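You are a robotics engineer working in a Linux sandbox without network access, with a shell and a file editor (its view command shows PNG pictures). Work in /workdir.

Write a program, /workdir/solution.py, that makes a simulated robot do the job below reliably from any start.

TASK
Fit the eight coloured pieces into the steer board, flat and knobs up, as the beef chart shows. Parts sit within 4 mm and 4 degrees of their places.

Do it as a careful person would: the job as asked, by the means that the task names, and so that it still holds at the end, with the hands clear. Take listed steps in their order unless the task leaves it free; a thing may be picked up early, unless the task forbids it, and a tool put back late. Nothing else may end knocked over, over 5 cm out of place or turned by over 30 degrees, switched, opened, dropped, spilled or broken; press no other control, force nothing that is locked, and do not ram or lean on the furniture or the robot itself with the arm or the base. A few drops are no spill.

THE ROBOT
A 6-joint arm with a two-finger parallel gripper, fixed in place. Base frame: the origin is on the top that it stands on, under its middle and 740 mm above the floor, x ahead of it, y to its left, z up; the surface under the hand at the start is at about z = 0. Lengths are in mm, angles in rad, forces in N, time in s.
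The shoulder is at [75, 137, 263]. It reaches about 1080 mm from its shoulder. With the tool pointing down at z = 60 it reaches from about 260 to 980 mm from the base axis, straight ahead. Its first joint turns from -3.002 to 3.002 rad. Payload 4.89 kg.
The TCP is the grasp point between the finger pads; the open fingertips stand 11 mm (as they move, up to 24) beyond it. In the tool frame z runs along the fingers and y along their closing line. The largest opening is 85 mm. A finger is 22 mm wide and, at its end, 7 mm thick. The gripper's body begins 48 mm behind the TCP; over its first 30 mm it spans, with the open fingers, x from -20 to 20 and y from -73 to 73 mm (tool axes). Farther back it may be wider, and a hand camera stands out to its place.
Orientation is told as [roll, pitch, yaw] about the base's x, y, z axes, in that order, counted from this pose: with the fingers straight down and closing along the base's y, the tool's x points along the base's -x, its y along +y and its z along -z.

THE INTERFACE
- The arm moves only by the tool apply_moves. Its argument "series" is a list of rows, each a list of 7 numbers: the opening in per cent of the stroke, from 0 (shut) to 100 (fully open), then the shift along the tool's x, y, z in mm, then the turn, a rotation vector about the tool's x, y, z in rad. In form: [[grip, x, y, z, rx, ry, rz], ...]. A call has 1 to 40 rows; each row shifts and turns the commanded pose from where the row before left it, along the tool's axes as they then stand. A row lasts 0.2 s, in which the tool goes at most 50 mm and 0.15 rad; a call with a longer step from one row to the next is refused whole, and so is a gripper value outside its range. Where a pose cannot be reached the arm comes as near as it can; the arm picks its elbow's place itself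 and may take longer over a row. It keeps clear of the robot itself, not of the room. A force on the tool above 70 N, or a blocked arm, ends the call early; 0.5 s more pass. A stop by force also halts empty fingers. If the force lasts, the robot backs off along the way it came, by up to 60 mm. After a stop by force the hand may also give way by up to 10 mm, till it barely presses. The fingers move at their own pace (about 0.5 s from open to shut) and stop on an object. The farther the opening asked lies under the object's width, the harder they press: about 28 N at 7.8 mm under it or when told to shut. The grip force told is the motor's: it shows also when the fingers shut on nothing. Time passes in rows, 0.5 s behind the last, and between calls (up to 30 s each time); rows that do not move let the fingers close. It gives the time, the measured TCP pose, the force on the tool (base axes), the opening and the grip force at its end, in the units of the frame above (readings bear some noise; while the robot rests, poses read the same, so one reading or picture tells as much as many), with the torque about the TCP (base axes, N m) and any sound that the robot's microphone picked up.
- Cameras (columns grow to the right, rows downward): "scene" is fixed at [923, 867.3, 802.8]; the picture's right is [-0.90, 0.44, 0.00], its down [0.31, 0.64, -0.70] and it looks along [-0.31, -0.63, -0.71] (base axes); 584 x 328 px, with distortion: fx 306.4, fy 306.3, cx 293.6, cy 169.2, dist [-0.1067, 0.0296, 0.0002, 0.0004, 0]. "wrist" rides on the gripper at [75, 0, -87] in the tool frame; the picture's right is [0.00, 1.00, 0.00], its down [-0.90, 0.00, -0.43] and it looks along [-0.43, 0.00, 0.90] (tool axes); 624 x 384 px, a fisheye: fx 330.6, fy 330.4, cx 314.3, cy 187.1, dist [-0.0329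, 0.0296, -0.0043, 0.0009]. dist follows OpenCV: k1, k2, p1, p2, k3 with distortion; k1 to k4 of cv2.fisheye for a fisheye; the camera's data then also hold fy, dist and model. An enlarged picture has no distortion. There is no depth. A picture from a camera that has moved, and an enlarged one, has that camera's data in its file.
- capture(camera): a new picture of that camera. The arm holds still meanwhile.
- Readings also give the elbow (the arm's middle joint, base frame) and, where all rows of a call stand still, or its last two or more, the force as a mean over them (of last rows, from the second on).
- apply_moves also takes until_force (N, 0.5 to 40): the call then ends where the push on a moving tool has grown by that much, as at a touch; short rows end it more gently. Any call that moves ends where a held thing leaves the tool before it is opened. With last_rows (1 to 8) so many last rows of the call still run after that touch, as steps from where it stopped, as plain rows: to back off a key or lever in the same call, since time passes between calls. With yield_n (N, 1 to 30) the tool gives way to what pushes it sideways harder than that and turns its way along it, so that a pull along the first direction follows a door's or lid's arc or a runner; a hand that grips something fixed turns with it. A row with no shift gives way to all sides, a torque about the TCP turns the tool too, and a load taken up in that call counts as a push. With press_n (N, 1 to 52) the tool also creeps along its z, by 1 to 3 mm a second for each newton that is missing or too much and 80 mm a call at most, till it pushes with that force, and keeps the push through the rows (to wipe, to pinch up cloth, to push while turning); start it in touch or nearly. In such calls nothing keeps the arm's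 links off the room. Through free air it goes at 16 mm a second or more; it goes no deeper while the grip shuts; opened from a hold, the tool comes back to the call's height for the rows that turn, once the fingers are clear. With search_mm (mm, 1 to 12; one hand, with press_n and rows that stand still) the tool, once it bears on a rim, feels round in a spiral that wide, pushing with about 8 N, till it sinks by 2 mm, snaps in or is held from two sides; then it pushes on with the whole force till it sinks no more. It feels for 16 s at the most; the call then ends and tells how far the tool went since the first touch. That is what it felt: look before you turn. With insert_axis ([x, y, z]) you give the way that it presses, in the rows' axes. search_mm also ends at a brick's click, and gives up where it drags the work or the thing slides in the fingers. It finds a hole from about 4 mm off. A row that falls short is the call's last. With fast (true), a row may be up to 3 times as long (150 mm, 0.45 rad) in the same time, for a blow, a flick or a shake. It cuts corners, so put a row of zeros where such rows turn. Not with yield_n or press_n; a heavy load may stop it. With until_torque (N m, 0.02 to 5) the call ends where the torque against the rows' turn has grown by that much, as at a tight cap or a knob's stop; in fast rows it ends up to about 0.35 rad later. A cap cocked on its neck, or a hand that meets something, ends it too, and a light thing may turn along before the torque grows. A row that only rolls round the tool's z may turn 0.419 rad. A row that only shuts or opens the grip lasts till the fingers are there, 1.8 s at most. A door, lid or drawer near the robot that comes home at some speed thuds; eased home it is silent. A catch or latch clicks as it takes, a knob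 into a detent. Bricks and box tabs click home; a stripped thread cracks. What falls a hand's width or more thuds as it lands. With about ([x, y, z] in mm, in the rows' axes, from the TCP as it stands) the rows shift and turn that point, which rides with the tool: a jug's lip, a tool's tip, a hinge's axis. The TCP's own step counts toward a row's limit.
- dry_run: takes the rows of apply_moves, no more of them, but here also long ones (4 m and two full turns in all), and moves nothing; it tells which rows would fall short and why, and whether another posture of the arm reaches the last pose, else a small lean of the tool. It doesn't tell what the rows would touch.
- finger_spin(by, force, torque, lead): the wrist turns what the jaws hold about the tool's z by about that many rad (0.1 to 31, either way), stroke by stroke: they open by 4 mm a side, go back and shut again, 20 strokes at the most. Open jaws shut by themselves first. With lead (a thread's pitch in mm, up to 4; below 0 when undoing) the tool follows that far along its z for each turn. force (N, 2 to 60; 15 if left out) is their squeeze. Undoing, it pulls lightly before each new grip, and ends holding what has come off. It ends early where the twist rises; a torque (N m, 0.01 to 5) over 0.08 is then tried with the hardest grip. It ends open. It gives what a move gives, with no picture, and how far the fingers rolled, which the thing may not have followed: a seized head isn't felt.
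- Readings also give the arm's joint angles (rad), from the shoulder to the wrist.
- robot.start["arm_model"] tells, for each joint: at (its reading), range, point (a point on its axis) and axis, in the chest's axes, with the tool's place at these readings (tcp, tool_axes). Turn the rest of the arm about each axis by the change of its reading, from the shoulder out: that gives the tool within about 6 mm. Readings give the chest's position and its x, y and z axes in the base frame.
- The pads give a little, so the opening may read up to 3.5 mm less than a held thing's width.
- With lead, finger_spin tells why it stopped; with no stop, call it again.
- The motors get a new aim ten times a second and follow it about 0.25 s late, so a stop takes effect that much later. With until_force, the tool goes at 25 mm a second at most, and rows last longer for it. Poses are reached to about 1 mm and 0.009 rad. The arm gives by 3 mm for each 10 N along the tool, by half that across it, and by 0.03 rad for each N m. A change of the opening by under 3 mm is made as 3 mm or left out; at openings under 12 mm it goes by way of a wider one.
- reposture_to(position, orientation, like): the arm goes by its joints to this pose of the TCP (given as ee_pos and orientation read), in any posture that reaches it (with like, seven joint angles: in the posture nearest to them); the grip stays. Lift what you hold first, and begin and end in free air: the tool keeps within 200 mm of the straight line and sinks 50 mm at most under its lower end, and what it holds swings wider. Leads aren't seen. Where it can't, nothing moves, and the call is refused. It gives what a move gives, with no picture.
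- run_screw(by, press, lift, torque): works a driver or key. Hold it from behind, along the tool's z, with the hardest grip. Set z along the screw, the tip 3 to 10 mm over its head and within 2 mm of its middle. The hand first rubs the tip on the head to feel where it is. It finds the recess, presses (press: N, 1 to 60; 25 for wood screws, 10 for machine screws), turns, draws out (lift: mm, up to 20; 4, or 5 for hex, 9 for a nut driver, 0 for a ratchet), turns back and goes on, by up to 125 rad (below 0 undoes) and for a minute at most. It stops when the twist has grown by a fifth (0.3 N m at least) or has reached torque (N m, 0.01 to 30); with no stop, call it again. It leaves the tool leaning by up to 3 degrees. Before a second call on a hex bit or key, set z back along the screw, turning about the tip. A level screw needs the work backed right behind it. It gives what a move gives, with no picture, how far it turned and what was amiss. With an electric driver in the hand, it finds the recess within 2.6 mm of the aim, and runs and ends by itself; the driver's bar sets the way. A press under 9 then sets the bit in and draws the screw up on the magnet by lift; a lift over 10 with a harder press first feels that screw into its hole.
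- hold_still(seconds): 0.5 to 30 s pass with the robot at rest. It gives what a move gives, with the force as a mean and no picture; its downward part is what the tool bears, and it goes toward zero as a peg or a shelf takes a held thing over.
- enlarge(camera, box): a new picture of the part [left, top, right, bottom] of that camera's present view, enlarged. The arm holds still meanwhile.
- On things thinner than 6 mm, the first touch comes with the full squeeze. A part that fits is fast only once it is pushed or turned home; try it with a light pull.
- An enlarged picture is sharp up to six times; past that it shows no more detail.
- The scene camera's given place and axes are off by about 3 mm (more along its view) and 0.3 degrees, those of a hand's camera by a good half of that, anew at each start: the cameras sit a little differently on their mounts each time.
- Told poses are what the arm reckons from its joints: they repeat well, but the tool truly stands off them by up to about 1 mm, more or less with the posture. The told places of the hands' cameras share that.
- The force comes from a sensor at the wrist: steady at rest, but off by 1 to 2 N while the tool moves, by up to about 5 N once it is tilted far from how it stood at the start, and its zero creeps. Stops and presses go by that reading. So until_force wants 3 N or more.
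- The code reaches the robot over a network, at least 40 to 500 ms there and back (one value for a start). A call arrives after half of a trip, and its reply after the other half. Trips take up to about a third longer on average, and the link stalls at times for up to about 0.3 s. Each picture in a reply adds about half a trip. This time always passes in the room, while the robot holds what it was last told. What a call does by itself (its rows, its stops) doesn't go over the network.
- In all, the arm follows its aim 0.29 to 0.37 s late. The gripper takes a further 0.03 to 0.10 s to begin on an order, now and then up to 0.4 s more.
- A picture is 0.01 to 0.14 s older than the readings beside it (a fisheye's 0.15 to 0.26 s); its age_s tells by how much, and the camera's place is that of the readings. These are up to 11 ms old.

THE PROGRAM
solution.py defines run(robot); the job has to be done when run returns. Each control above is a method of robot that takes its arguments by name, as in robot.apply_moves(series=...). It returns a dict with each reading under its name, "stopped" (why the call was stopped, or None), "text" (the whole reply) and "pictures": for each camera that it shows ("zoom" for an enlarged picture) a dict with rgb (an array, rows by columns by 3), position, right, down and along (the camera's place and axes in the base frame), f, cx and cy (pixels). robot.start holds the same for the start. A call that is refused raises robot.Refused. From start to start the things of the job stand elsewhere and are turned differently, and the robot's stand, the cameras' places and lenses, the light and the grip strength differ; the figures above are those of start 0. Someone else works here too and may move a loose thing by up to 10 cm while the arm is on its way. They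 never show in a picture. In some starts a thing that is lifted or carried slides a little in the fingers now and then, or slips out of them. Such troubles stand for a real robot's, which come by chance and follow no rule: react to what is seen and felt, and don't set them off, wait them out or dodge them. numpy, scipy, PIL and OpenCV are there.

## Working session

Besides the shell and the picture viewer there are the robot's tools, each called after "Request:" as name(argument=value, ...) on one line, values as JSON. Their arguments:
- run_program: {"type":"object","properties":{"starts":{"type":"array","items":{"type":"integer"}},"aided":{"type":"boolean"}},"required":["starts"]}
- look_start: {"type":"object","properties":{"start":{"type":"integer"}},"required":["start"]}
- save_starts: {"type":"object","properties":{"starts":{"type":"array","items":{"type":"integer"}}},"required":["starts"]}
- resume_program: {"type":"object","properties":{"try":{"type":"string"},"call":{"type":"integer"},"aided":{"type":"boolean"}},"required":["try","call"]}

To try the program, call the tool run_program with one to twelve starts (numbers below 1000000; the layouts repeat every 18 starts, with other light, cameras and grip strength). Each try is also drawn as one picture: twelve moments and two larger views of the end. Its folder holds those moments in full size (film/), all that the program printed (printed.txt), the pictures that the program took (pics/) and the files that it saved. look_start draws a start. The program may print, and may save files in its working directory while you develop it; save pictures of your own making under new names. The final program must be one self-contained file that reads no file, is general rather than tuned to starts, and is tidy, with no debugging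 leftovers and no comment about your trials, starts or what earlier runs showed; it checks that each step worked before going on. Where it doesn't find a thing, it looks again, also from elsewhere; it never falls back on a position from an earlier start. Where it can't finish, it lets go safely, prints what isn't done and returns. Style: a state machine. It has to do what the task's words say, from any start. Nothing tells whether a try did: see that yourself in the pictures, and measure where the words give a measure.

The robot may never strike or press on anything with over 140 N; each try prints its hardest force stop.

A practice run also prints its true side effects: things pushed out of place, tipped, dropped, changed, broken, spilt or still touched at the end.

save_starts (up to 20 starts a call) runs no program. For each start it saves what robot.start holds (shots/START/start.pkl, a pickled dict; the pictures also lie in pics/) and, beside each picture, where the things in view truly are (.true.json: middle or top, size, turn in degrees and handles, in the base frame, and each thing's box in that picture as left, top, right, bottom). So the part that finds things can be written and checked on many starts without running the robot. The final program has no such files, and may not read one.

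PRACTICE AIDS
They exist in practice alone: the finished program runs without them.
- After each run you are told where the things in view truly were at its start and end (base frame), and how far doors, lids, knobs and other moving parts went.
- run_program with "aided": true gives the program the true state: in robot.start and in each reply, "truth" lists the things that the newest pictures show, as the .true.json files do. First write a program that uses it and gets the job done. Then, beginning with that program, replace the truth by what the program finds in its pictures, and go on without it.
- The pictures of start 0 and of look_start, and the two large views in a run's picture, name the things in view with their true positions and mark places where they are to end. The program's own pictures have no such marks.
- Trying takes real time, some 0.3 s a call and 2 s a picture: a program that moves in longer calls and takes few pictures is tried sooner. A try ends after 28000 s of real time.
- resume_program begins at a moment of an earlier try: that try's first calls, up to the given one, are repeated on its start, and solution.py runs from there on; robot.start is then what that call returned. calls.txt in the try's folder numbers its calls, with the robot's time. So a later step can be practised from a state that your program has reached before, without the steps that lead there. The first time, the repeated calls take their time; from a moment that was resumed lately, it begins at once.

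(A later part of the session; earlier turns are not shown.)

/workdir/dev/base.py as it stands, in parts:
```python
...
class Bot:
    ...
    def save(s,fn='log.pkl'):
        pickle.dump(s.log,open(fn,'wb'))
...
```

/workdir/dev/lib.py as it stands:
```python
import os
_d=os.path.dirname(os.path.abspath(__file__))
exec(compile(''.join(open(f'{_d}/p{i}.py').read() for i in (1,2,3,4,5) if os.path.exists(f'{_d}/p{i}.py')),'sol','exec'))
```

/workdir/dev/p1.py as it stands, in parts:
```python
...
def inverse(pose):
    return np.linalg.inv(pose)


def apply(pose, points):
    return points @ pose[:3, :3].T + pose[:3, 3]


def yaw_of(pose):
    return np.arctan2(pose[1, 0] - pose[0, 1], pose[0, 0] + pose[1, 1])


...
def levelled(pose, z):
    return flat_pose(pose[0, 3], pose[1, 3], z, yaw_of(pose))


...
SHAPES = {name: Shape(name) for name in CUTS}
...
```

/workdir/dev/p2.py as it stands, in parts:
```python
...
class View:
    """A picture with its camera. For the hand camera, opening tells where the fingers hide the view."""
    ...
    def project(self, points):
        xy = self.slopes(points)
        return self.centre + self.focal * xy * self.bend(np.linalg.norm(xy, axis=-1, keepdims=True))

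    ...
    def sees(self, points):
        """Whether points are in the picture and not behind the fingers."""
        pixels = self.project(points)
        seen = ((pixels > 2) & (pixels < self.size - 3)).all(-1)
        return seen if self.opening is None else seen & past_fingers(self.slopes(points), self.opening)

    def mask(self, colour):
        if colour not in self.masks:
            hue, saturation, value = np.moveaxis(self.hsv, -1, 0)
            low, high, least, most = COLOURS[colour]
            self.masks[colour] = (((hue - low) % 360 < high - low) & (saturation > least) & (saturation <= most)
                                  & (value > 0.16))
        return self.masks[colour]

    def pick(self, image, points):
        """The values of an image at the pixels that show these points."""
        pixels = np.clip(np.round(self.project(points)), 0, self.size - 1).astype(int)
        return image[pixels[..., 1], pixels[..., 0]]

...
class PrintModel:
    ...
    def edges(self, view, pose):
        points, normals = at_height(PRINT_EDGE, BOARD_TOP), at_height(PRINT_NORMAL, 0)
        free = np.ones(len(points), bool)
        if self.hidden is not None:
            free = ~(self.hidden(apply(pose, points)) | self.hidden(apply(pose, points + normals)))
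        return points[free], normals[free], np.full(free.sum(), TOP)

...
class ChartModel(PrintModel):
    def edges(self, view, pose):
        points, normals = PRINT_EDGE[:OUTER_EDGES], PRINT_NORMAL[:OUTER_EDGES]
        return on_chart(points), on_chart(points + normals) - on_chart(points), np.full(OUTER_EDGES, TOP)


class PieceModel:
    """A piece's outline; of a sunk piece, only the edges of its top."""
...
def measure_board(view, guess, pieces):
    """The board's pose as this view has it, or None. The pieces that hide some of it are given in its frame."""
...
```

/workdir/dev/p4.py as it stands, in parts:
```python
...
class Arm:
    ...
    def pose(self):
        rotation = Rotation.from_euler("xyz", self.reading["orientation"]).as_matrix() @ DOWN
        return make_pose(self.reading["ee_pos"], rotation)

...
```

```bash
cd /workdir; grep -v "seated\|^\[.*\(inspect\|check\)" runs/013_start7/printed.txt | cut -c1-230
```

```text
[0] survey None
   chart 1.0 771 [4.76 0.23 2.98]
   board 0.95 1048 [ 636.8 -284.2    3.8] -90.27
[16] find round
   loose round [(2.03, 0.93)] [ 986.  -390.3   -2.6] 0.2
[16] approach round
   grip [65. 28.] 0.0 2.0 False [ 986.  -390.3    0. ] [116.1   0. ]
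   loose round [(2.1, 1.0)] [ 979.6 -389.4    2.8] 0.0
   grip [70. 28.] 0.0 0.4 True [ 979.6 -389.4    0. ] [116.5   0. ]
[27] grasp round
   width 15.5 [-1.4, -1.0, 2.5] [0.1 0.2 0.4]
[38] carry round
   carry cost 0.033130727928873734 True
[47] lower round
   sight board 0.84 626 [ 636.7 -284.7    3.4]
   held 0.91/119 [-1.  -0.5  0. ] [-0.  -0.  -0.1] 0.99/131 [-1.3 -0.6 -0.1] [0.  0.  0.2] 0.99/130 [-1.2 -0.7 -0.4] [-0.4  0.1  0.1]
[52] align round
   sight board 0.9 596 [ 637.  -284.3    3.3]
   held 1.00/131 [-0.2  0.1 -0.1] [ 0. -0. -0.] 1.00/132 [-0.3  0.1 -0.1] [ 0.   0.  -0.1] 1.00/132 [-0.2 -0.2 -0.5] [ 1.  -0.1 -0.1]
   align [-0.16 -0.02] 25.9 0.03 error 0.18 room 1.1
[52] insert round
   down 11.9 None [1.3, 1.9, -2.4]
   floor True 9.7 [1.3, 1.6, -1.6] rest [0.4 0. ]
   board 0.93 888 [ 637.4 -284.4    3.7] -90.26
[69] find chuck
   loose chuck [(2.1, 1.0)] [ 389.5 -109.7   -1.9] 0.2
[69] approach chuck
   grip [50.  0.] 0.0 0.3 False [ 389.5 -109.7    0. ] [-88.6   0. ]
   loose chuck [(2.1, 1.0)] [ 381.1 -112.2    3.1] 0.1
   grip [50.  0.] 0.0 -1.2 True [ 381.1 -112.2    0. ] [-88.3   0. ]
[77] grasp chuck
   width 15.5 [0.5, 0.1, -0.1] [0.4 0.1 0.1]
[89] carry chuck
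   carry cost 0.016255944307012226 True
Setback with the chuck: a move ended early (stopped in row 8: the held thing left the tool; the commanded pose is now the measured one)
[92] recover chuck
   board 0.93 899 [ 636.5 -284.     3.6] -90.28
[105] find chuck
   loose chuck [(1.97, 0.97), (1.97, 0.97), (1.75, 0.75), (1.97, 0.97)] [ 487.7 -163.8    9.1] 14.9
[105] approach chuck
   grip [75.  0.] 0.0 0.1 False [ 487.7 -163.8    9.1] [-80.1  14.9]
Setback with the chuck: it no longer lies where it was seen
[114] recover chuck
   board 0.93 929 [ 636.2 -284.1    3.8] -90.31
[124] find chuck
   loose chuck [(1.97, 0.97), (1.97, 0.97), (1.75, 0.75), (1.97, 0.97)] [ 486.6 -164.1    7.6] 14.8
[124] approach chuck
   grip [80.  0.] 0.0 0.2 False [ 486.6 -164.1    7.6] [-80.   14.8]
Setback with the chuck: it no longer lies where it was seen
[132] recover chuck
   board 0.93 920 [ 636.1 -284.1    3.7] -90.32
[142] find sirloin
   loose sirloin [(2.1, 1.0)] [ 429.1 -412.9    3. ] 0.1
[148] approach sirloin
   grip [0. 0.] 0.0 0.4 False [ 429.1 -412.9    0. ] [-25.9   0. ]
   loose sirloin [(2.09, 0.99)] [ 428.6 -412.6    3.2] 0.1
   grip [0. 0.] 0.0 -1.1 True [ 428.6 -412.6    0. ] [-25.9   0. ]
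[152] grasp sirloin
   width 15.5 [-0.6, 0.0, -0.3] [ 0.1 -0.4  0.5]
[164] carry sirloin
   carry cost 0.08644644122641244 True
[169] lower sirloin
   sight board 0.99 422 [ 636.9 -284.     4.1]
   held 1.00/124 [-0.2 -0.2 -0.1] [ 0. -0.  0.] 1.00/123 [-0.2 -0.3 -0.1] [ 0. -0.  0.] 1.00/123 [ 0.2 -0.3 -0.4] [ 0.7 -1.5  0.1]
[174] align sirloin
   sight board 0.98 407 [ 637.2 -284.1    3.9]
   held 0.99/123 [ 0.   0.4 -0. ] [ 0.  0. -0.] 1.00/124 [-0.   0.4 -0. ] [ 0.   0.  -0.1] 1.00/124 [0.1 0.5 0.4] [ 1.1 -1.8  0.2]
   align [-0.11 -0.29] 25.4 0.14 error 0.41 room 3.19
[174] insert sirloin
   down 12.9 None [0.2, 0.2, -0.4]
   floor True 10.0 [-0.2, -0.6, -0.1] rest [1.  0.4]
   board 0.93 879 [ 636.8 -284.3    3.6] -90.28
[194] find rib
   loose rib [(2.1, 1.0)] [ 448.8 -310.2   -1.4] 0.2
[194] approach rib
   grip [60.  0.] 0.0 0.5 False [ 448.8 -310.2    0. ] [146.6   0. ]
   loose rib [(2.09, 0.99)] [ 441.1 -314.3    2.9] 0.1
   grip [60.  0.] 0.0 -1.0 True [ 441.1 -314.3    0. ] [146.9   0. ]
[204] grasp rib
   width 15.5 [-0.2, 0.3, 0.3] [ 0.4 -0.1  0. ]
[216] carry rib
   carry cost 0.008237491882927194 True
[223] lower rib
   sight board 0.9 610 [ 636.2 -283.9    3.9]
   held 0.34/38 [0.1 0.3 0. ] [-0. -0.  0.] 0.96/110 [-0.2  0.7  0. ] [-0. -0.  2.] 0.99/111 [-0.6  0.4  1.3] [-0.3  1.1  2.1]
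[229] align rib
   sight board 0.89 530 [ 636.2 -283.8    3.9]
   held 0.98/113 [-0.2 -0.2  0. ] [-0.  -0.   0.1] 0.98/113 [-0.2 -0.2  0. ] [-0.  -0.   0.2] 1.00/114 [-0.4 -0.4  1. ] [-0.3  0.5  0.1]
   align [ 0.37 -0.13] 25.3 -0.06 error 0.43 room 4.07
[229] insert rib
   down 12.3 None [-0.1, -0.5, -0.1]
   floor True 8.6 [0.8, -0.3, 0.8] rest [0.2 0.4]
   board 0.92 862 [ 636.8 -284.4    4.7] -90.3
[246] find loin
   loose loin [(2.1, 1.0)] [ 996.4 -275.1   -2. ] 0.0
[246] approach loin
   grip [105.  20.] 0.0 1.2 False [ 996.4 -275.1    0. ] [86.3  0. ]
   loose loin [(2.1, 1.0)] [ 989.8 -274.6    3.4] 0.0
   grip [110.  20.] 0.0 -0.3 True [ 989.8 -274.6    0. ] [86.7  0. ]
[257] grasp loin
   width 15.5 [-1.4, -0.9, 1.1] [-0.1 -0.1 -0.5]
[269] carry loin
   carry cost 0.08846832830635881 True
[279] lower loin
   sight board 0.94 652 [ 636.6 -284.1    3.8]
   held 0.05/5 [-0.1  0.   0. ] [ 0. -0. -0.] 0.98/92 [-0.9 -1.2 -0. ] [-0.  -0.  -0.1] 0.98/92 [-0.9 -1.2 -0.1] [-0.1 -0.  -0.1]
[284] align loin
   sight board 0.96 601 [ 636.7 -284.1    3.8]
   held 1.00/94 [ 0.3 -0.  -0. ] [ 0.  0. -0.] 1.00/94 [ 0.4  0.  -0. ] [-0.  -0.  -0.2] 1.00/94 [ 0.4 -0.  -0.2] [-0.3  0.1 -0.3]
   align [-0.29  0.22] 26.3 0.4 error 0.62 room 1.16
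   sight board 0.96 599 [ 636.6 -283.8    3.9]
   held 1.00/94 [-0.2 -0.1 -0. ] [-0.  -0.  -0.1] 1.00/94 [-0.2 -0.1 -0. ] [-0.  -0.  -0.1] 1.00/94 [-0.2 -0.2 -0.2] [-0.6 -0.2 -0.2]
   align [-0.38  0.09] 26.6 -0.12 error 0.46 room 1.16
[289] insert loin
   down 12.0 None [1.5, 1.4, -1.5]
   floor True 9.9 [1.0, 0.3, -0.1] rest [0.  0.4]
   board 0.94 857 [ 636.7 -284.1    4. ] -90.31
[306] find brisket
   loose brisket [(2.1, 1.0)] [ 169.7 -450.7    3.1] 0.0
[314] approach brisket
   grip [10.  0.] 0.0 0.5 False [ 169.7 -450.7    0. ] [-47.4   0. ]
   loose brisket [(2.1, 1.0)] [ 169.6 -449.7    3.5] 0.0
   grip [0. 0.] 0.0 -1.0 True [ 169.6 -449.7    0. ] [-47.5   0. ]
[318] grasp brisket
   width 15.5 [-0.1, 0.0, -0.5] [-0.1  0.3  0. ]
[331] carry brisket
   carry cost 0.09698974199461595 True
[337] lower brisket
   sight board 0.94 407 [ 637.2 -284.     3.9]
   held 1.00/85 [0.2 0.4 0. ] [ 0.   0.  -0.1] 1.00/85 [ 0.2  0.4 -0. ] [ 0.   0.  -0.3] 1.00/85 [ 0.4  0.5 -0. ] [ 0.6 -1.  -0.4]
[343] align brisket
   sight board 0.89 376 [ 637.3 -283.9    3.8]
   held 1.00/85 [-0.4 -0.1 -0. ] [ 0.  -0.  -0.1] 1.00/85 [-0.4 -0.1 -0. ] [ 0.  -0.  -0.2] 1.00/85 [-0.1 -0.1 -0.3] [-0.2 -1.3 -0.5]
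   align [0.12 0.31] 26.2 -0.0 error 0.33 room 1.3
[343] insert brisket
   down 11.8 None [-0.4, 0.1, -0.7]
   floor True 10.1 [0.1, 0.2, -0.2] rest [-0.2 -0.4]
   board 0.93 716 [ 636.4 -285.2    3.9] -90.32
[362] find flank
   loose flank [(1.99, 0.89)] [ 847.1 -117.3   -2.3] 0.1
[362] approach flank
   grip [55.  0.] 0.0 0.4 False [ 847.1 -117.3    0. ] [-142.5    0. ]
   loose flank [(1.9, 0.8)] [ 841.2 -117.8    1.6] 0.0
   grip [50.  0.] 0.0 -1.1 True [ 841.2 -117.8    0. ] [-141.9    0. ]
[371] grasp flank
   width 15.5 [-0.1, -0.4, -0.3] [-0.1 -0.1 -0.2]
[383] carry flank
   carry cost 0.005945975470647853 True
[388] lower flank
   sight board 0.88 528 [ 636.4 -284.     3.5]
   held 0.58/78 [-0.2 -0.4 -0. ] [-0. -0. -0.] 1.00/135 [-1.  -0.6 -0.1] [-0.  -0.  -0.2] 1.00/136 [-1.  -0.5 -0.4] [-0.   0.1 -0.2]
[394] align flank
   sight board 0.83 380 [ 636.5 -283.9    3.6]
   held 0.99/133 [-0.2  0.1 -0. ] [-0.  0.  0.] 0.99/133 [-0.2  0.1 -0. ] [-0.   0.   0.1] 0.99/134 [-0.2  0.1 -0.2] [-0.4  0.3  0.1]
   align [ 0.32 -0.07] 26.0 0.09 error 0.39 room 1.33
[394] insert flank
   down 12.0 None [0.4, 0.1, -0.7]
   floor True 9.7 [-0.2, -0.1, -0.1] rest [1.  0.2]
   board 0.93 768 [ 636.8 -284.2    3.9] -90.28
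[411] find plate
   loose plate [(2.1, 1.0)] [ 929.5 -602.7   -1. ] 0.1
[411] approach plate
   grip [270.  45.] 1.0 21.2 False [ 929.5 -602.7    0. ] [-144.6    0. ]
   loose plate [(2.1, 1.0)] [ 923.2 -601.3    2.9] 0.0
   grip [264.  45.] 1.0 17.6 True [ 923.2 -601.3    0. ] [-144.    0.]
[421] grasp plate
   width 15.5 [-0.9, -1.7, 2.6] [-0.6 -0.1 -0.1]
[433] carry plate
   carry cost 0.49640461350304643 False
[433] set_aside plate
[454] approach plate
   grip [80.  0.] 0.0 0.5 False [ 844.1 -327.6    0. ] [-179.8    0. ]
   loose plate [(2.1, 1.0)] [ 844.1 -329.4    3.4] 0.1
   grip [70.  0.] 0.0 -1.0 True [ 844.1 -329.4    0. ] [179.8   0. ]
[462] grasp plate
   width 15.5 [-0.1, 0.2, 0.9] [-0.2  0.   0. ]
Setback with the plate: a move ended early (stopped in row 6: the held thing left the tool; the commanded pose is now the measured one)
[473] recover plate
   board 0.92 764 [ 636.8 -284.     3.8] -90.29
[489] find plate
   loose plate [(1.89, 0.89), (1.74, 0.74), (2.0, 1.0), (1.76, 0.76)] [ 842.4 -334.9   14.8] 0.0
[489] approach plate
   grip [55.  0.] 0.0 0.4 False [ 842.4 -334.9    0. ] [-150.4    0. ]
   loose plate [(2.1, 1.0)] [ 849.9 -335.9    2.9] 0.1
   grip [55.  0.] 0.0 -1.1 True [ 849.9 -335.9    0. ] [-150.5    0. ]
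[495] grasp plate
   width 15.5 [-0.3, -0.3, 0.5] [ 0.6  0.2 -0.1]
[507] carry plate
   carry cost 0.006873966747326506 True
[511] lower plate
   sight board 0.91 648 [ 636.2 -283.6    3.9]
   held 0.74/108 [-0.3 -0.3  0. ] [0.  0.  0.1] 0.99/144 [-1.6 -0.3  0. ] [0. 0. 0.] 0.99/147 [-1.5 -0.2  0. ] [ 0.6 -0.3 -0.1]
[516] align plate
   sight board 0.88 579 [ 636.4 -283.8    3.9]
   held 0.93/136 [ 0.4 -0.1 -0.1] [0. 0. 0.] 0.92/134 [ 0.4 -0.1 -0.1] [0.  0.  0.1] 0.92/135 [ 0.4 -0.  -0.2] [0.3 0.1 0.2]
   align [ 0.01 -0.43] 26.4 0.2 error 0.57 room 1.09
   sight board 0.88 574 [ 636.3 -283.8    4. ]
   held 0.96/140 [ 0.   0.3 -0. ] [ 0.  0. -0.] 0.96/140 [ 0.1  0.3 -0. ] [ 0.  0. -0.] 0.95/138 [ 0.1  0.3 -0.1] [0.4 0.1 0.1]
   align [0.2  0.17] 26.0 0.18 error 0.38 room 1.09
[521] insert plate
   down 12.0 None [0.1, 0.1, -0.8]
   floor True 9.8 [0.5, -0.5, 0.6] rest [0.4 0. ]
   board 0.95 754 [ 636.1 -284.1    3.8] -90.32
[538] find chuck
   loose chuck [(1.97, 0.97), (1.97, 0.97), (1.81, 0.81), (1.97, 0.97)] [ 486.6 -164.1    7.6] 14.8
[538] approach chuck
   grip [80.  0.] 0.0 0.2 False [ 486.6 -164.1    7.6] [-80.1  14.8]
   loose chuck [(1.11, 0.55)] [ 454.8 -170.1   34.7] 11.1
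   grip [70.  0.] 0.0 0.3 False [ 454.8 -170.1   34.7] [110.2  11.1]
   loose chuck [(1.98, 0.98), (1.98, 0.98), (1.58, 0.58), (1.91, 0.91)] [ 481.2 -167.5   15.1] 14.3
   grip [55.  0.] 0.0 0.0 False [ 481.2 -167.5   15.1] [-79.7  14.3]
   loose chuck [(1.98, 0.98), (1.99, 0.99), (1.96, 0.96), (1.99, 0.99)] [ 479.6 -165.7   14.8] 14.6
   grip [55.  0.] 0.0 -1.5 True [ 479.6 -165.7   14.8] [-79.5  14.6]
[562] grasp chuck
   width 15.5 [-1.2, -0.9, 1.1] [ 0.  -0.   0.1]
[575] carry chuck
   carry cost 0.00738230000658775 True
[579] lower chuck
   sight board 0.99 595 [ 636.4 -283.7    3.9]
   held 0.51/86 [-0.6 -0.6 -0. ] [ 0.  -0.  -0.1] 0.63/106 [-0.8 -1.1 -0. ] [ 0.  -0.   0.2] 0.98/163 [-0.1 -0.7 -3.4] [-1.  -1.2  0. ]
   sight board 0.99 596 [ 636.3 -283.9    4. ]
   held 1.00/167 [-0.1 -0.2 -0. ] [-0.  -0.  -0.1] 1.00/167 [-0.1 -0.2 -0. ] [-0.  -0.  -0.1] 1.00/167 [-0.1 -0.2 -0.1] [ 0.  -0.1 -0.1]
[587] align chuck
   sight board 0.93 449 [ 636.5 -283.8    4.1]
   held 0.97/163 [ 0.   0.1 -0.1] [-0. -0. -0.] 0.97/163 [ 0.   0.1 -0.1] [-0.  -0.  -0.1] 0.96/165 [ 0.  -1.6  1.4] [2.1 1.7 0.3]
   align [ 0.21 -0.56] 25.3 0.37 error 0.87 room 1.09
   sight board 0.92 430 [ 636.5 -283.7    3.9]
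   held 0.98/164 [-0.2  0.   0. ] [-0. -0.  0.] 0.98/164 [-0.2  0.   0. ] [-0. -0.  0.] 0.98/164 [-0.2  0.   0. ] [-0.3 -0.1 -0. ]
   align [-0.32  0.34] 25.6 -0.18 error 0.6 room 1.09
   sight board 0.93 442 [ 636.3 -283.8    4. ]
   held 0.98/165 [ 0.2 -0.1 -0. ] [-0. -0.  0.] 0.98/165 [ 0.2 -0.1 -0. ] [-0. -0.  0.] 0.98/165 [ 0.2 -0.1 -0. ] [-0.1 -0.2 -0.1]
   align [-0.3   0.43] 26.3 0.08 error 0.58 room 1.09
[598] insert chuck
   down 11.6 None [-0.1, 0.2, -0.1]
   floor True 9.9 [0.6, 0.3, 0.8] rest [0. 0.]
   board 1.0 721 [ 636.8 -284.2    3.9] -90.28
[615] finish chuck
All eight pieces are in the board.
```

```bash
cd /workdir/dev; cat > show.py <<'E'
from lib import *
import pickle,sys
from PIL import Image
np.set_printoptions(precision=2,suppress=True,linewidth=200)
def load(r): return pickle.load(open(f'/workdir/runs/{r}/dump.pkl','rb'))
def mkview(d): return View(d['view'],d['cast'],d['width'])
def draw(v,items,box=None,k=3,gamma=1):
    im=v.rgb.clip(0,255)
    im=(255*(im/255)**gamma).astype(np.uint8)
    x0,y0,x1,y1=box or (0,0,*v.size)
    im=cv2.resize(im[y0:y1,x0:x1],None,fx=k,fy=k,interpolation=cv2.INTER_CUBIC)
    for pts,c in items:
        for q in v.project(pts):
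            cv2.circle(im,tuple(np.round((q+.5-(x0,y0))*k-.5).astype(int).tolist()),1 if k>2 else 0,c,-1)
    return im
def grid(ims,n,path='/tmp/a.png'):
    h=max(i.shape[0] for i in ims); w=max(i.shape[1] for i in ims)
    ims=[np.pad(i,((0,h-i.shape[0]),(0,w-i.shape[1]),(0,0))) for i in ims]
    while len(ims)%n: ims.append(np.zeros_like(ims[0]))
    Image.fromarray(np.concatenate([np.concatenate(ims[i:i+n],1) for i in range(0,len(ims),n)])).save(path)
E
cat > v1.py <<'E'
from show import *
D=load('013_start17')
S=[d for d in D if d['kind']=='sight']
ims=[]
for t in (452,456,334,288):
    d=min(S,key=lambda d:abs(d['time']-t-0.1)); v=mkview(d); sh=SHAPES[d['shape']]
    b=measure_board(v,d['board'],[(sh,inverse(d['board'])@d['held'],0)])
    p=b.pose@inverse(levelled(b.pose,0))@d['held']
    pts,_,kinds=PieceModel(sh).edges(v,p)
    ims.append(draw(v,[(apply(p,pts[::3]),(255,255,0))],(180,40,450,260),3))
grid(ims,2)
E
python v1.py
```

```text
(no output)
```

View /tmp/a.png

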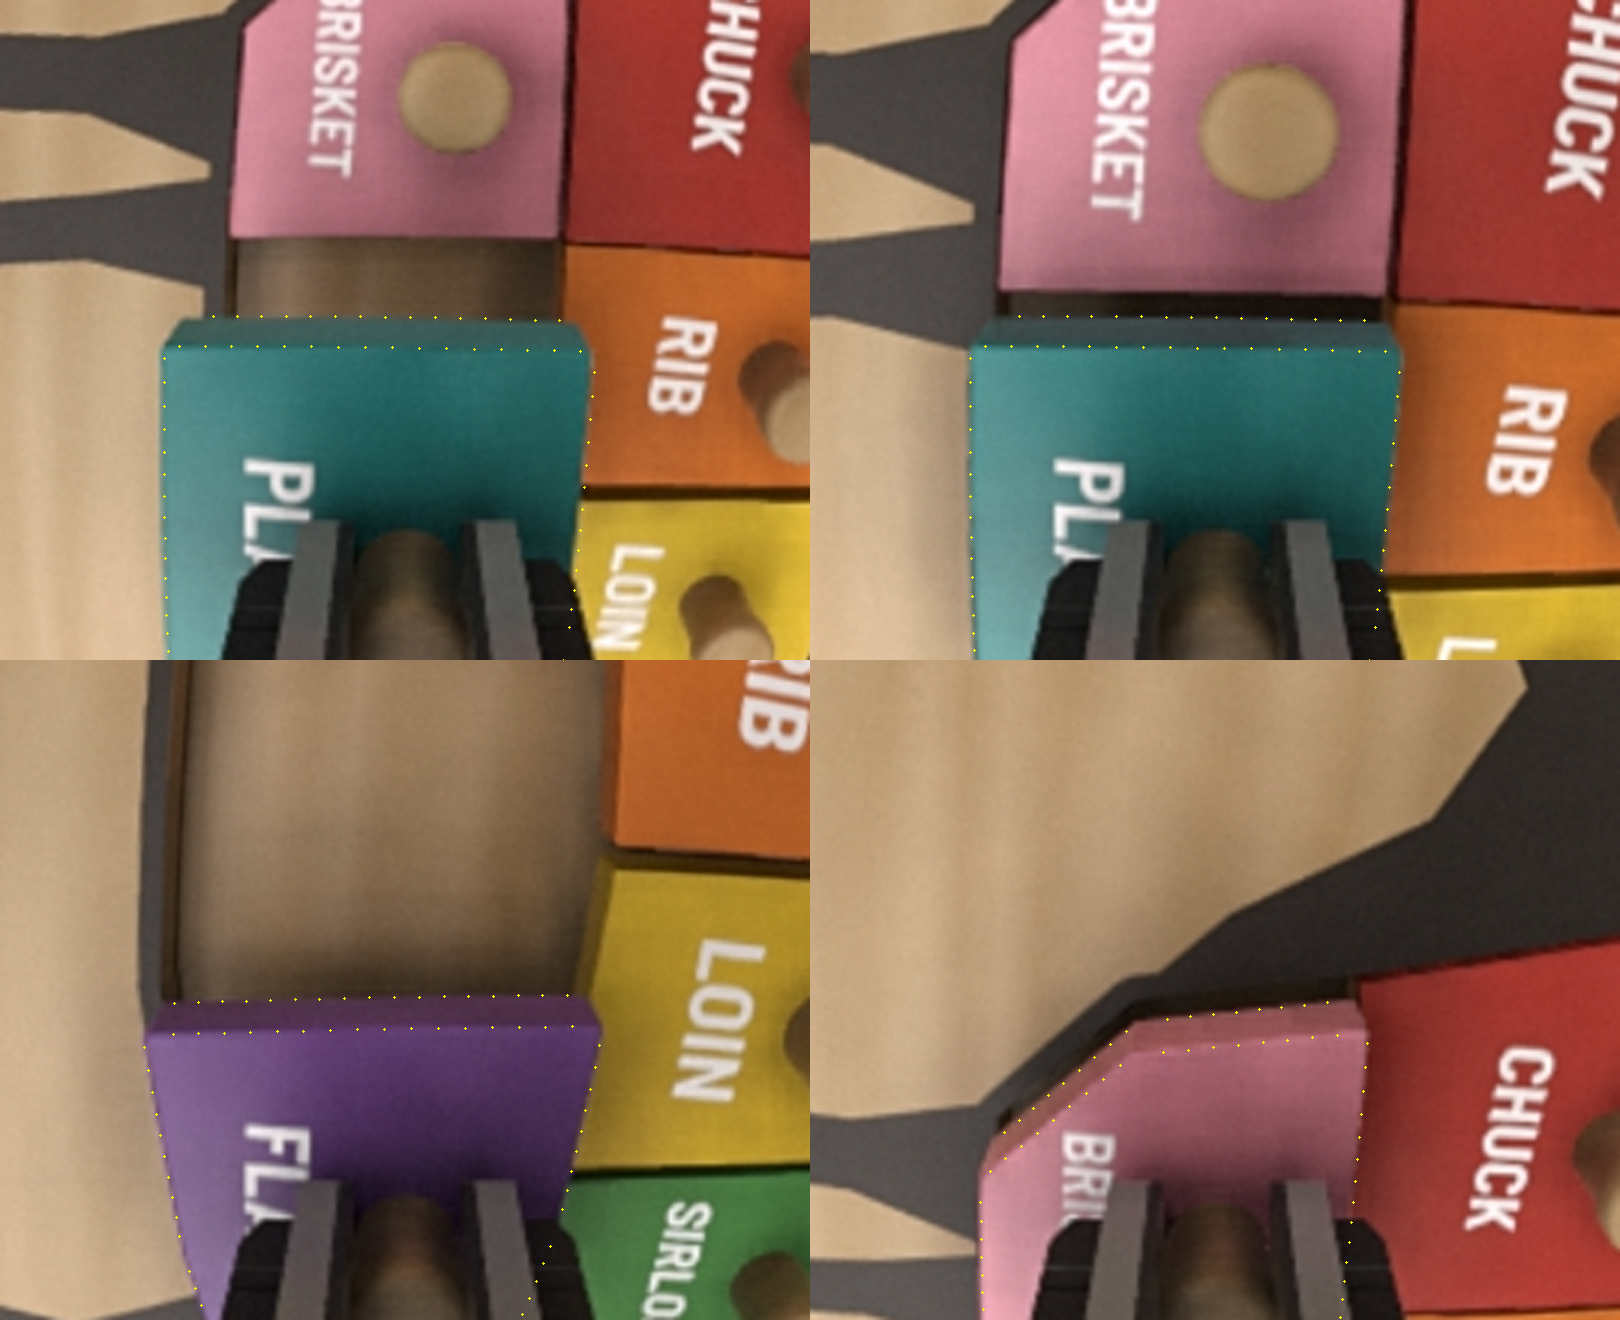

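```bash
cd /workdir/dev; cat > v1.py <<'E'
from show import *
D=load('013_start17')
S=[d for d in D if d['kind']=='sight']
ims=[]
for t in (334,288,567,520):
    d=min(S,key=lambda d:abs(d['time']-t-0.1)); v=mkview(d); sh=SHAPES[d['shape']]
    b=measure_board(v,d['board'],[(sh,inverse(d['board'])@d['held'],0)])
    p=b.pose@inverse(levelled(b.pose,0))@d['held']
    pts,_,kinds=PieceModel(sh).edges(v,p)
    ims.append(draw(v,[(apply(p,pts[::3]),(255,255,0))],(170,60,460,330),2))
    face=apply(p,sh.face); face=face[v.sees(face)]
    print(d['shape'],np.percentile(v.pick(v.hsv,face),[3,10,50,90,97],axis=0).T)
    v.rgb=v.rgb*(0.3+0.7*v.mask(d['shape'])[...,None])
    ims.append(draw(v,[],(170,60,460,330),2))
grid(ims,4)
E
python v1.py
```

```text
flank [[ 22.06  28.85 279.61 281.93 300.13]
 [  0.2    0.28   0.43   0.49   0.5 ]
 [  0.17   0.23   0.38   0.58   0.62]]
brisket [[ 20.8   27.29 349.5  351.36 352.5 ]
 [  0.25   0.29   0.41   0.48   0.5 ]
 [  0.21   0.27   0.56   0.81   0.89]]
flank [[ 16.08  29.77 279.02 280.84 313.08]
 [  0.04   0.31   0.42   0.47   0.49]
 [  0.16   0.21   0.4    0.6    0.88]]
plate [[ 30.37  31.49 177.17 179.   180.17]
 [  0.07   0.27   0.4    0.65   0.68]
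 [  0.24   0.29   0.46   0.73   0.77]]
```

View /tmp/a.png

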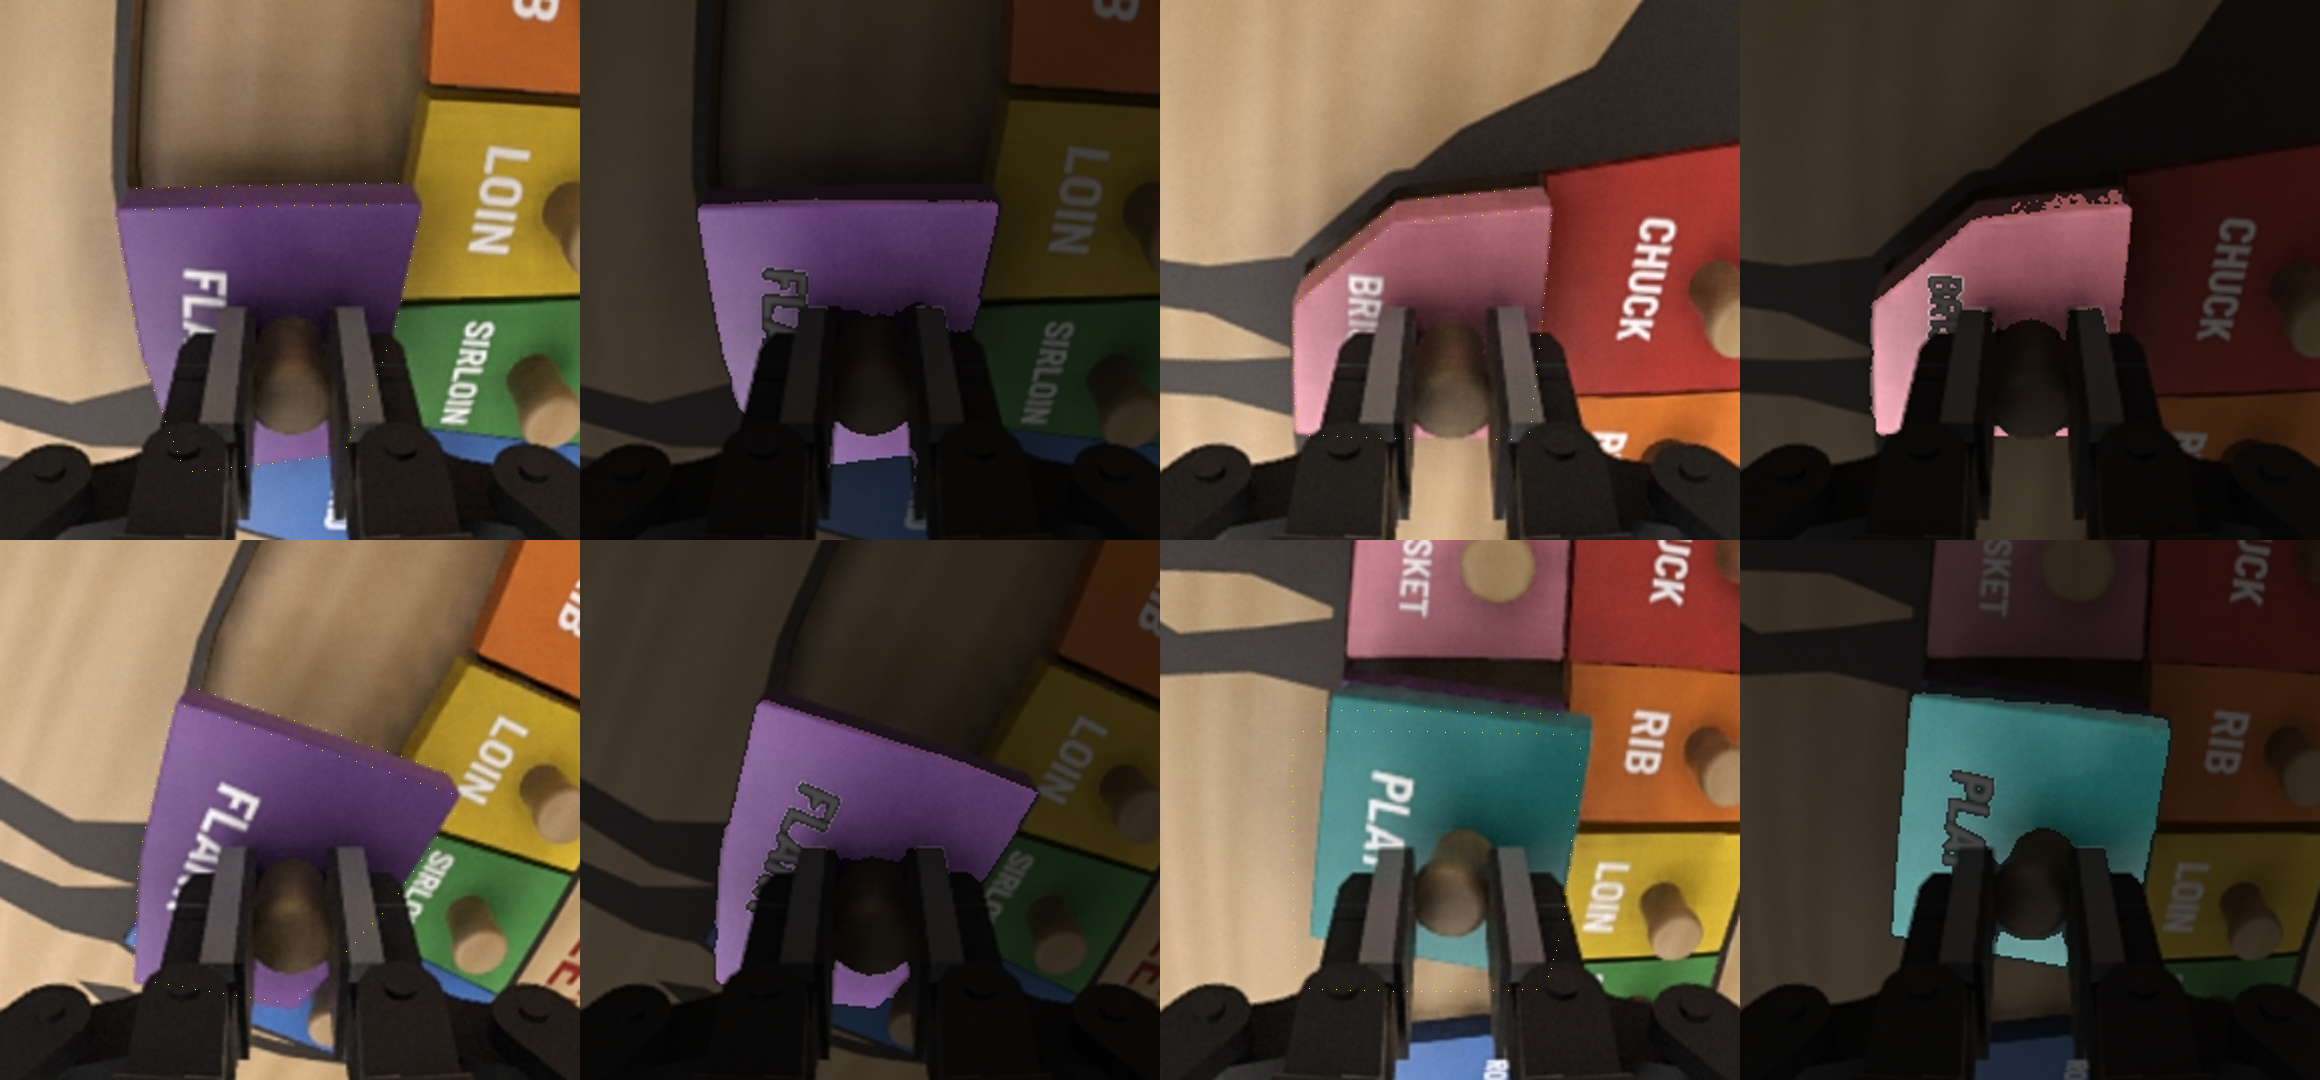

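```bash
cd /workdir/dev; cat > v2.py <<'E'
from show import *
for r in sys.argv[1:]:
  D=load(r)
  for d in D:
    if d['kind']!='sight': continue
    T={t['name'].split()[0]:t for t in d['truth']}
    t=T.get(d['shape'])
    if t and (t['tilt']>1 or abs(t['foot_top_z'][0]-d['held'][2,3])>2):
        print(r,round(d['time']),d['shape'],t['centre'],t['yaw'],t['tilt'],t['foot_top_z'],'exp z',d['held'][2,3].round(1),'yaw',np.degrees(yaw_of(d['held'])).round(1), T.get('flank',{}).get('centre'))
E
python v2.py 013_start17 013_start7; grep -n "" ../runs/013_start17/calls.txt | sed -n 375,400p | cut -c1-200
```

```text
013_start17 381 plate [446.0, 17.0, 71.0] -47.0 0 [55.0, 87.0] exp z 57.2 yaw -46.3 [492.0, -32.0, 26.0]
013_start17 388 plate [445.0, 16.0, 71.0] -46.0 0 [55.0, 88.0] exp z 57.1 yaw -46.0 [492.0, -32.0, 26.0]
013_start17 520 plate [445.0, 14.0, 60.0] -50.0 11 [39.0, 82.0] exp z 55.9 yaw -46.1 [447.0, 6.0, 26.0]
013_start17 523 plate [445.0, 16.0, 69.0] -48.0 3 [51.0, 88.0] exp z 55.8 yaw -46.0 [447.0, 6.0, 26.0]
013_start17 567 flank [490.0, -34.0, 72.0] -46.0 4 [53.0, 91.0] exp z 56.1 yaw -46.7 [490.0, -34.0, 72.0]
013_start17 616 plate [445.0, 16.0, 72.0] -46.0 1 [55.0, 88.0] exp z 57.1 yaw -46.2 [492.0, -32.0, 26.0]
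013_start17 627 plate [446.0, 16.0, 43.0] -46.0 2 [25.0, 60.0] exp z 26.3 yaw -45.9 [492.0, -32.0, 26.0]
013_start17 673 plate [444.0, 14.0, 71.0] -45.0 3 [53.0, 89.0] exp z 56.2 yaw -45.8 [492.0, -32.0, 26.0]
013_start17 677 plate [445.0, 16.0, 40.0] -47.0 3 [23.0, 58.0] exp z 25.6 yaw -46.5 [492.0, -32.0, 26.0]
013_start17 678 plate [443.0, 18.0, 41.0] -47.0 3 [23.0, 59.0] exp z 26.1 yaw -46.3 [492.0, -32.0, 26.0]
013_start17 685 plate [443.0, 18.0, 41.0] -47.0 3 [23.0, 58.0] exp z 25.7 yaw -46.3 [492.0, -32.0, 26.0]
013_start17 689 plate [441.0, 19.0, 72.0] -46.0 10 [50.0, 94.0] exp z 56.7 yaw -46.3 [492.0, -32.0, 26.0]
013_start17 690 plate [447.0, 16.0, 71.0] -48.0 7 [50.0, 92.0] exp z 56.4 yaw -46.0 [492.0, -32.0, 26.0]
013_start17 694 plate [446.0, 16.0, 41.0] -48.0 7 [19.0, 62.0] exp z 26.3 yaw -46.1 [492.0, -32.0, 26.0]
013_start17 699 plate [446.0, 15.0, 41.0] -48.0 7 [20.0, 62.0] exp z 26.4 yaw -46.0 [492.0, -32.0, 26.0]
013_start7 579 chuck [677.0, -218.0, 68.0] -91.0 2 [50.0, 86.0] exp z 55.4 yaw -90.4 [616.0, -357.0, 26.0]
375:375 522.6 s apply_moves
376:376 522.7 s capture
377:377 524.2 s apply_moves
378:378 524.3 s capture
379:379 525.7 s apply_moves
380:380 527.5 s apply_moves
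381:381 529.0 s apply_moves
382:382 529.1 s capture
383:383 531.3 s dry_run
384:384 534.8 s apply_moves
385:385 538.1 s apply_moves
386:386 540.2 s apply_moves
387:387 541.3 s apply_moves
388:388 542.2 s apply_moves
389:389 543.7 s apply_moves
390:390 545.5 s apply_moves
391:391 546.4 s apply_moves
392:392 547.3 s apply_moves
393:393 547.4 s dry_run
394:394 550.5 s apply_moves
395:395 550.6 s enlarge
396:396 551.9 s dry_run
397:397 555.4 s apply_moves
398:398 555.5 s enlarge
399:399 556.7 s dry_run
400:400 558.8 s apply_moves
```

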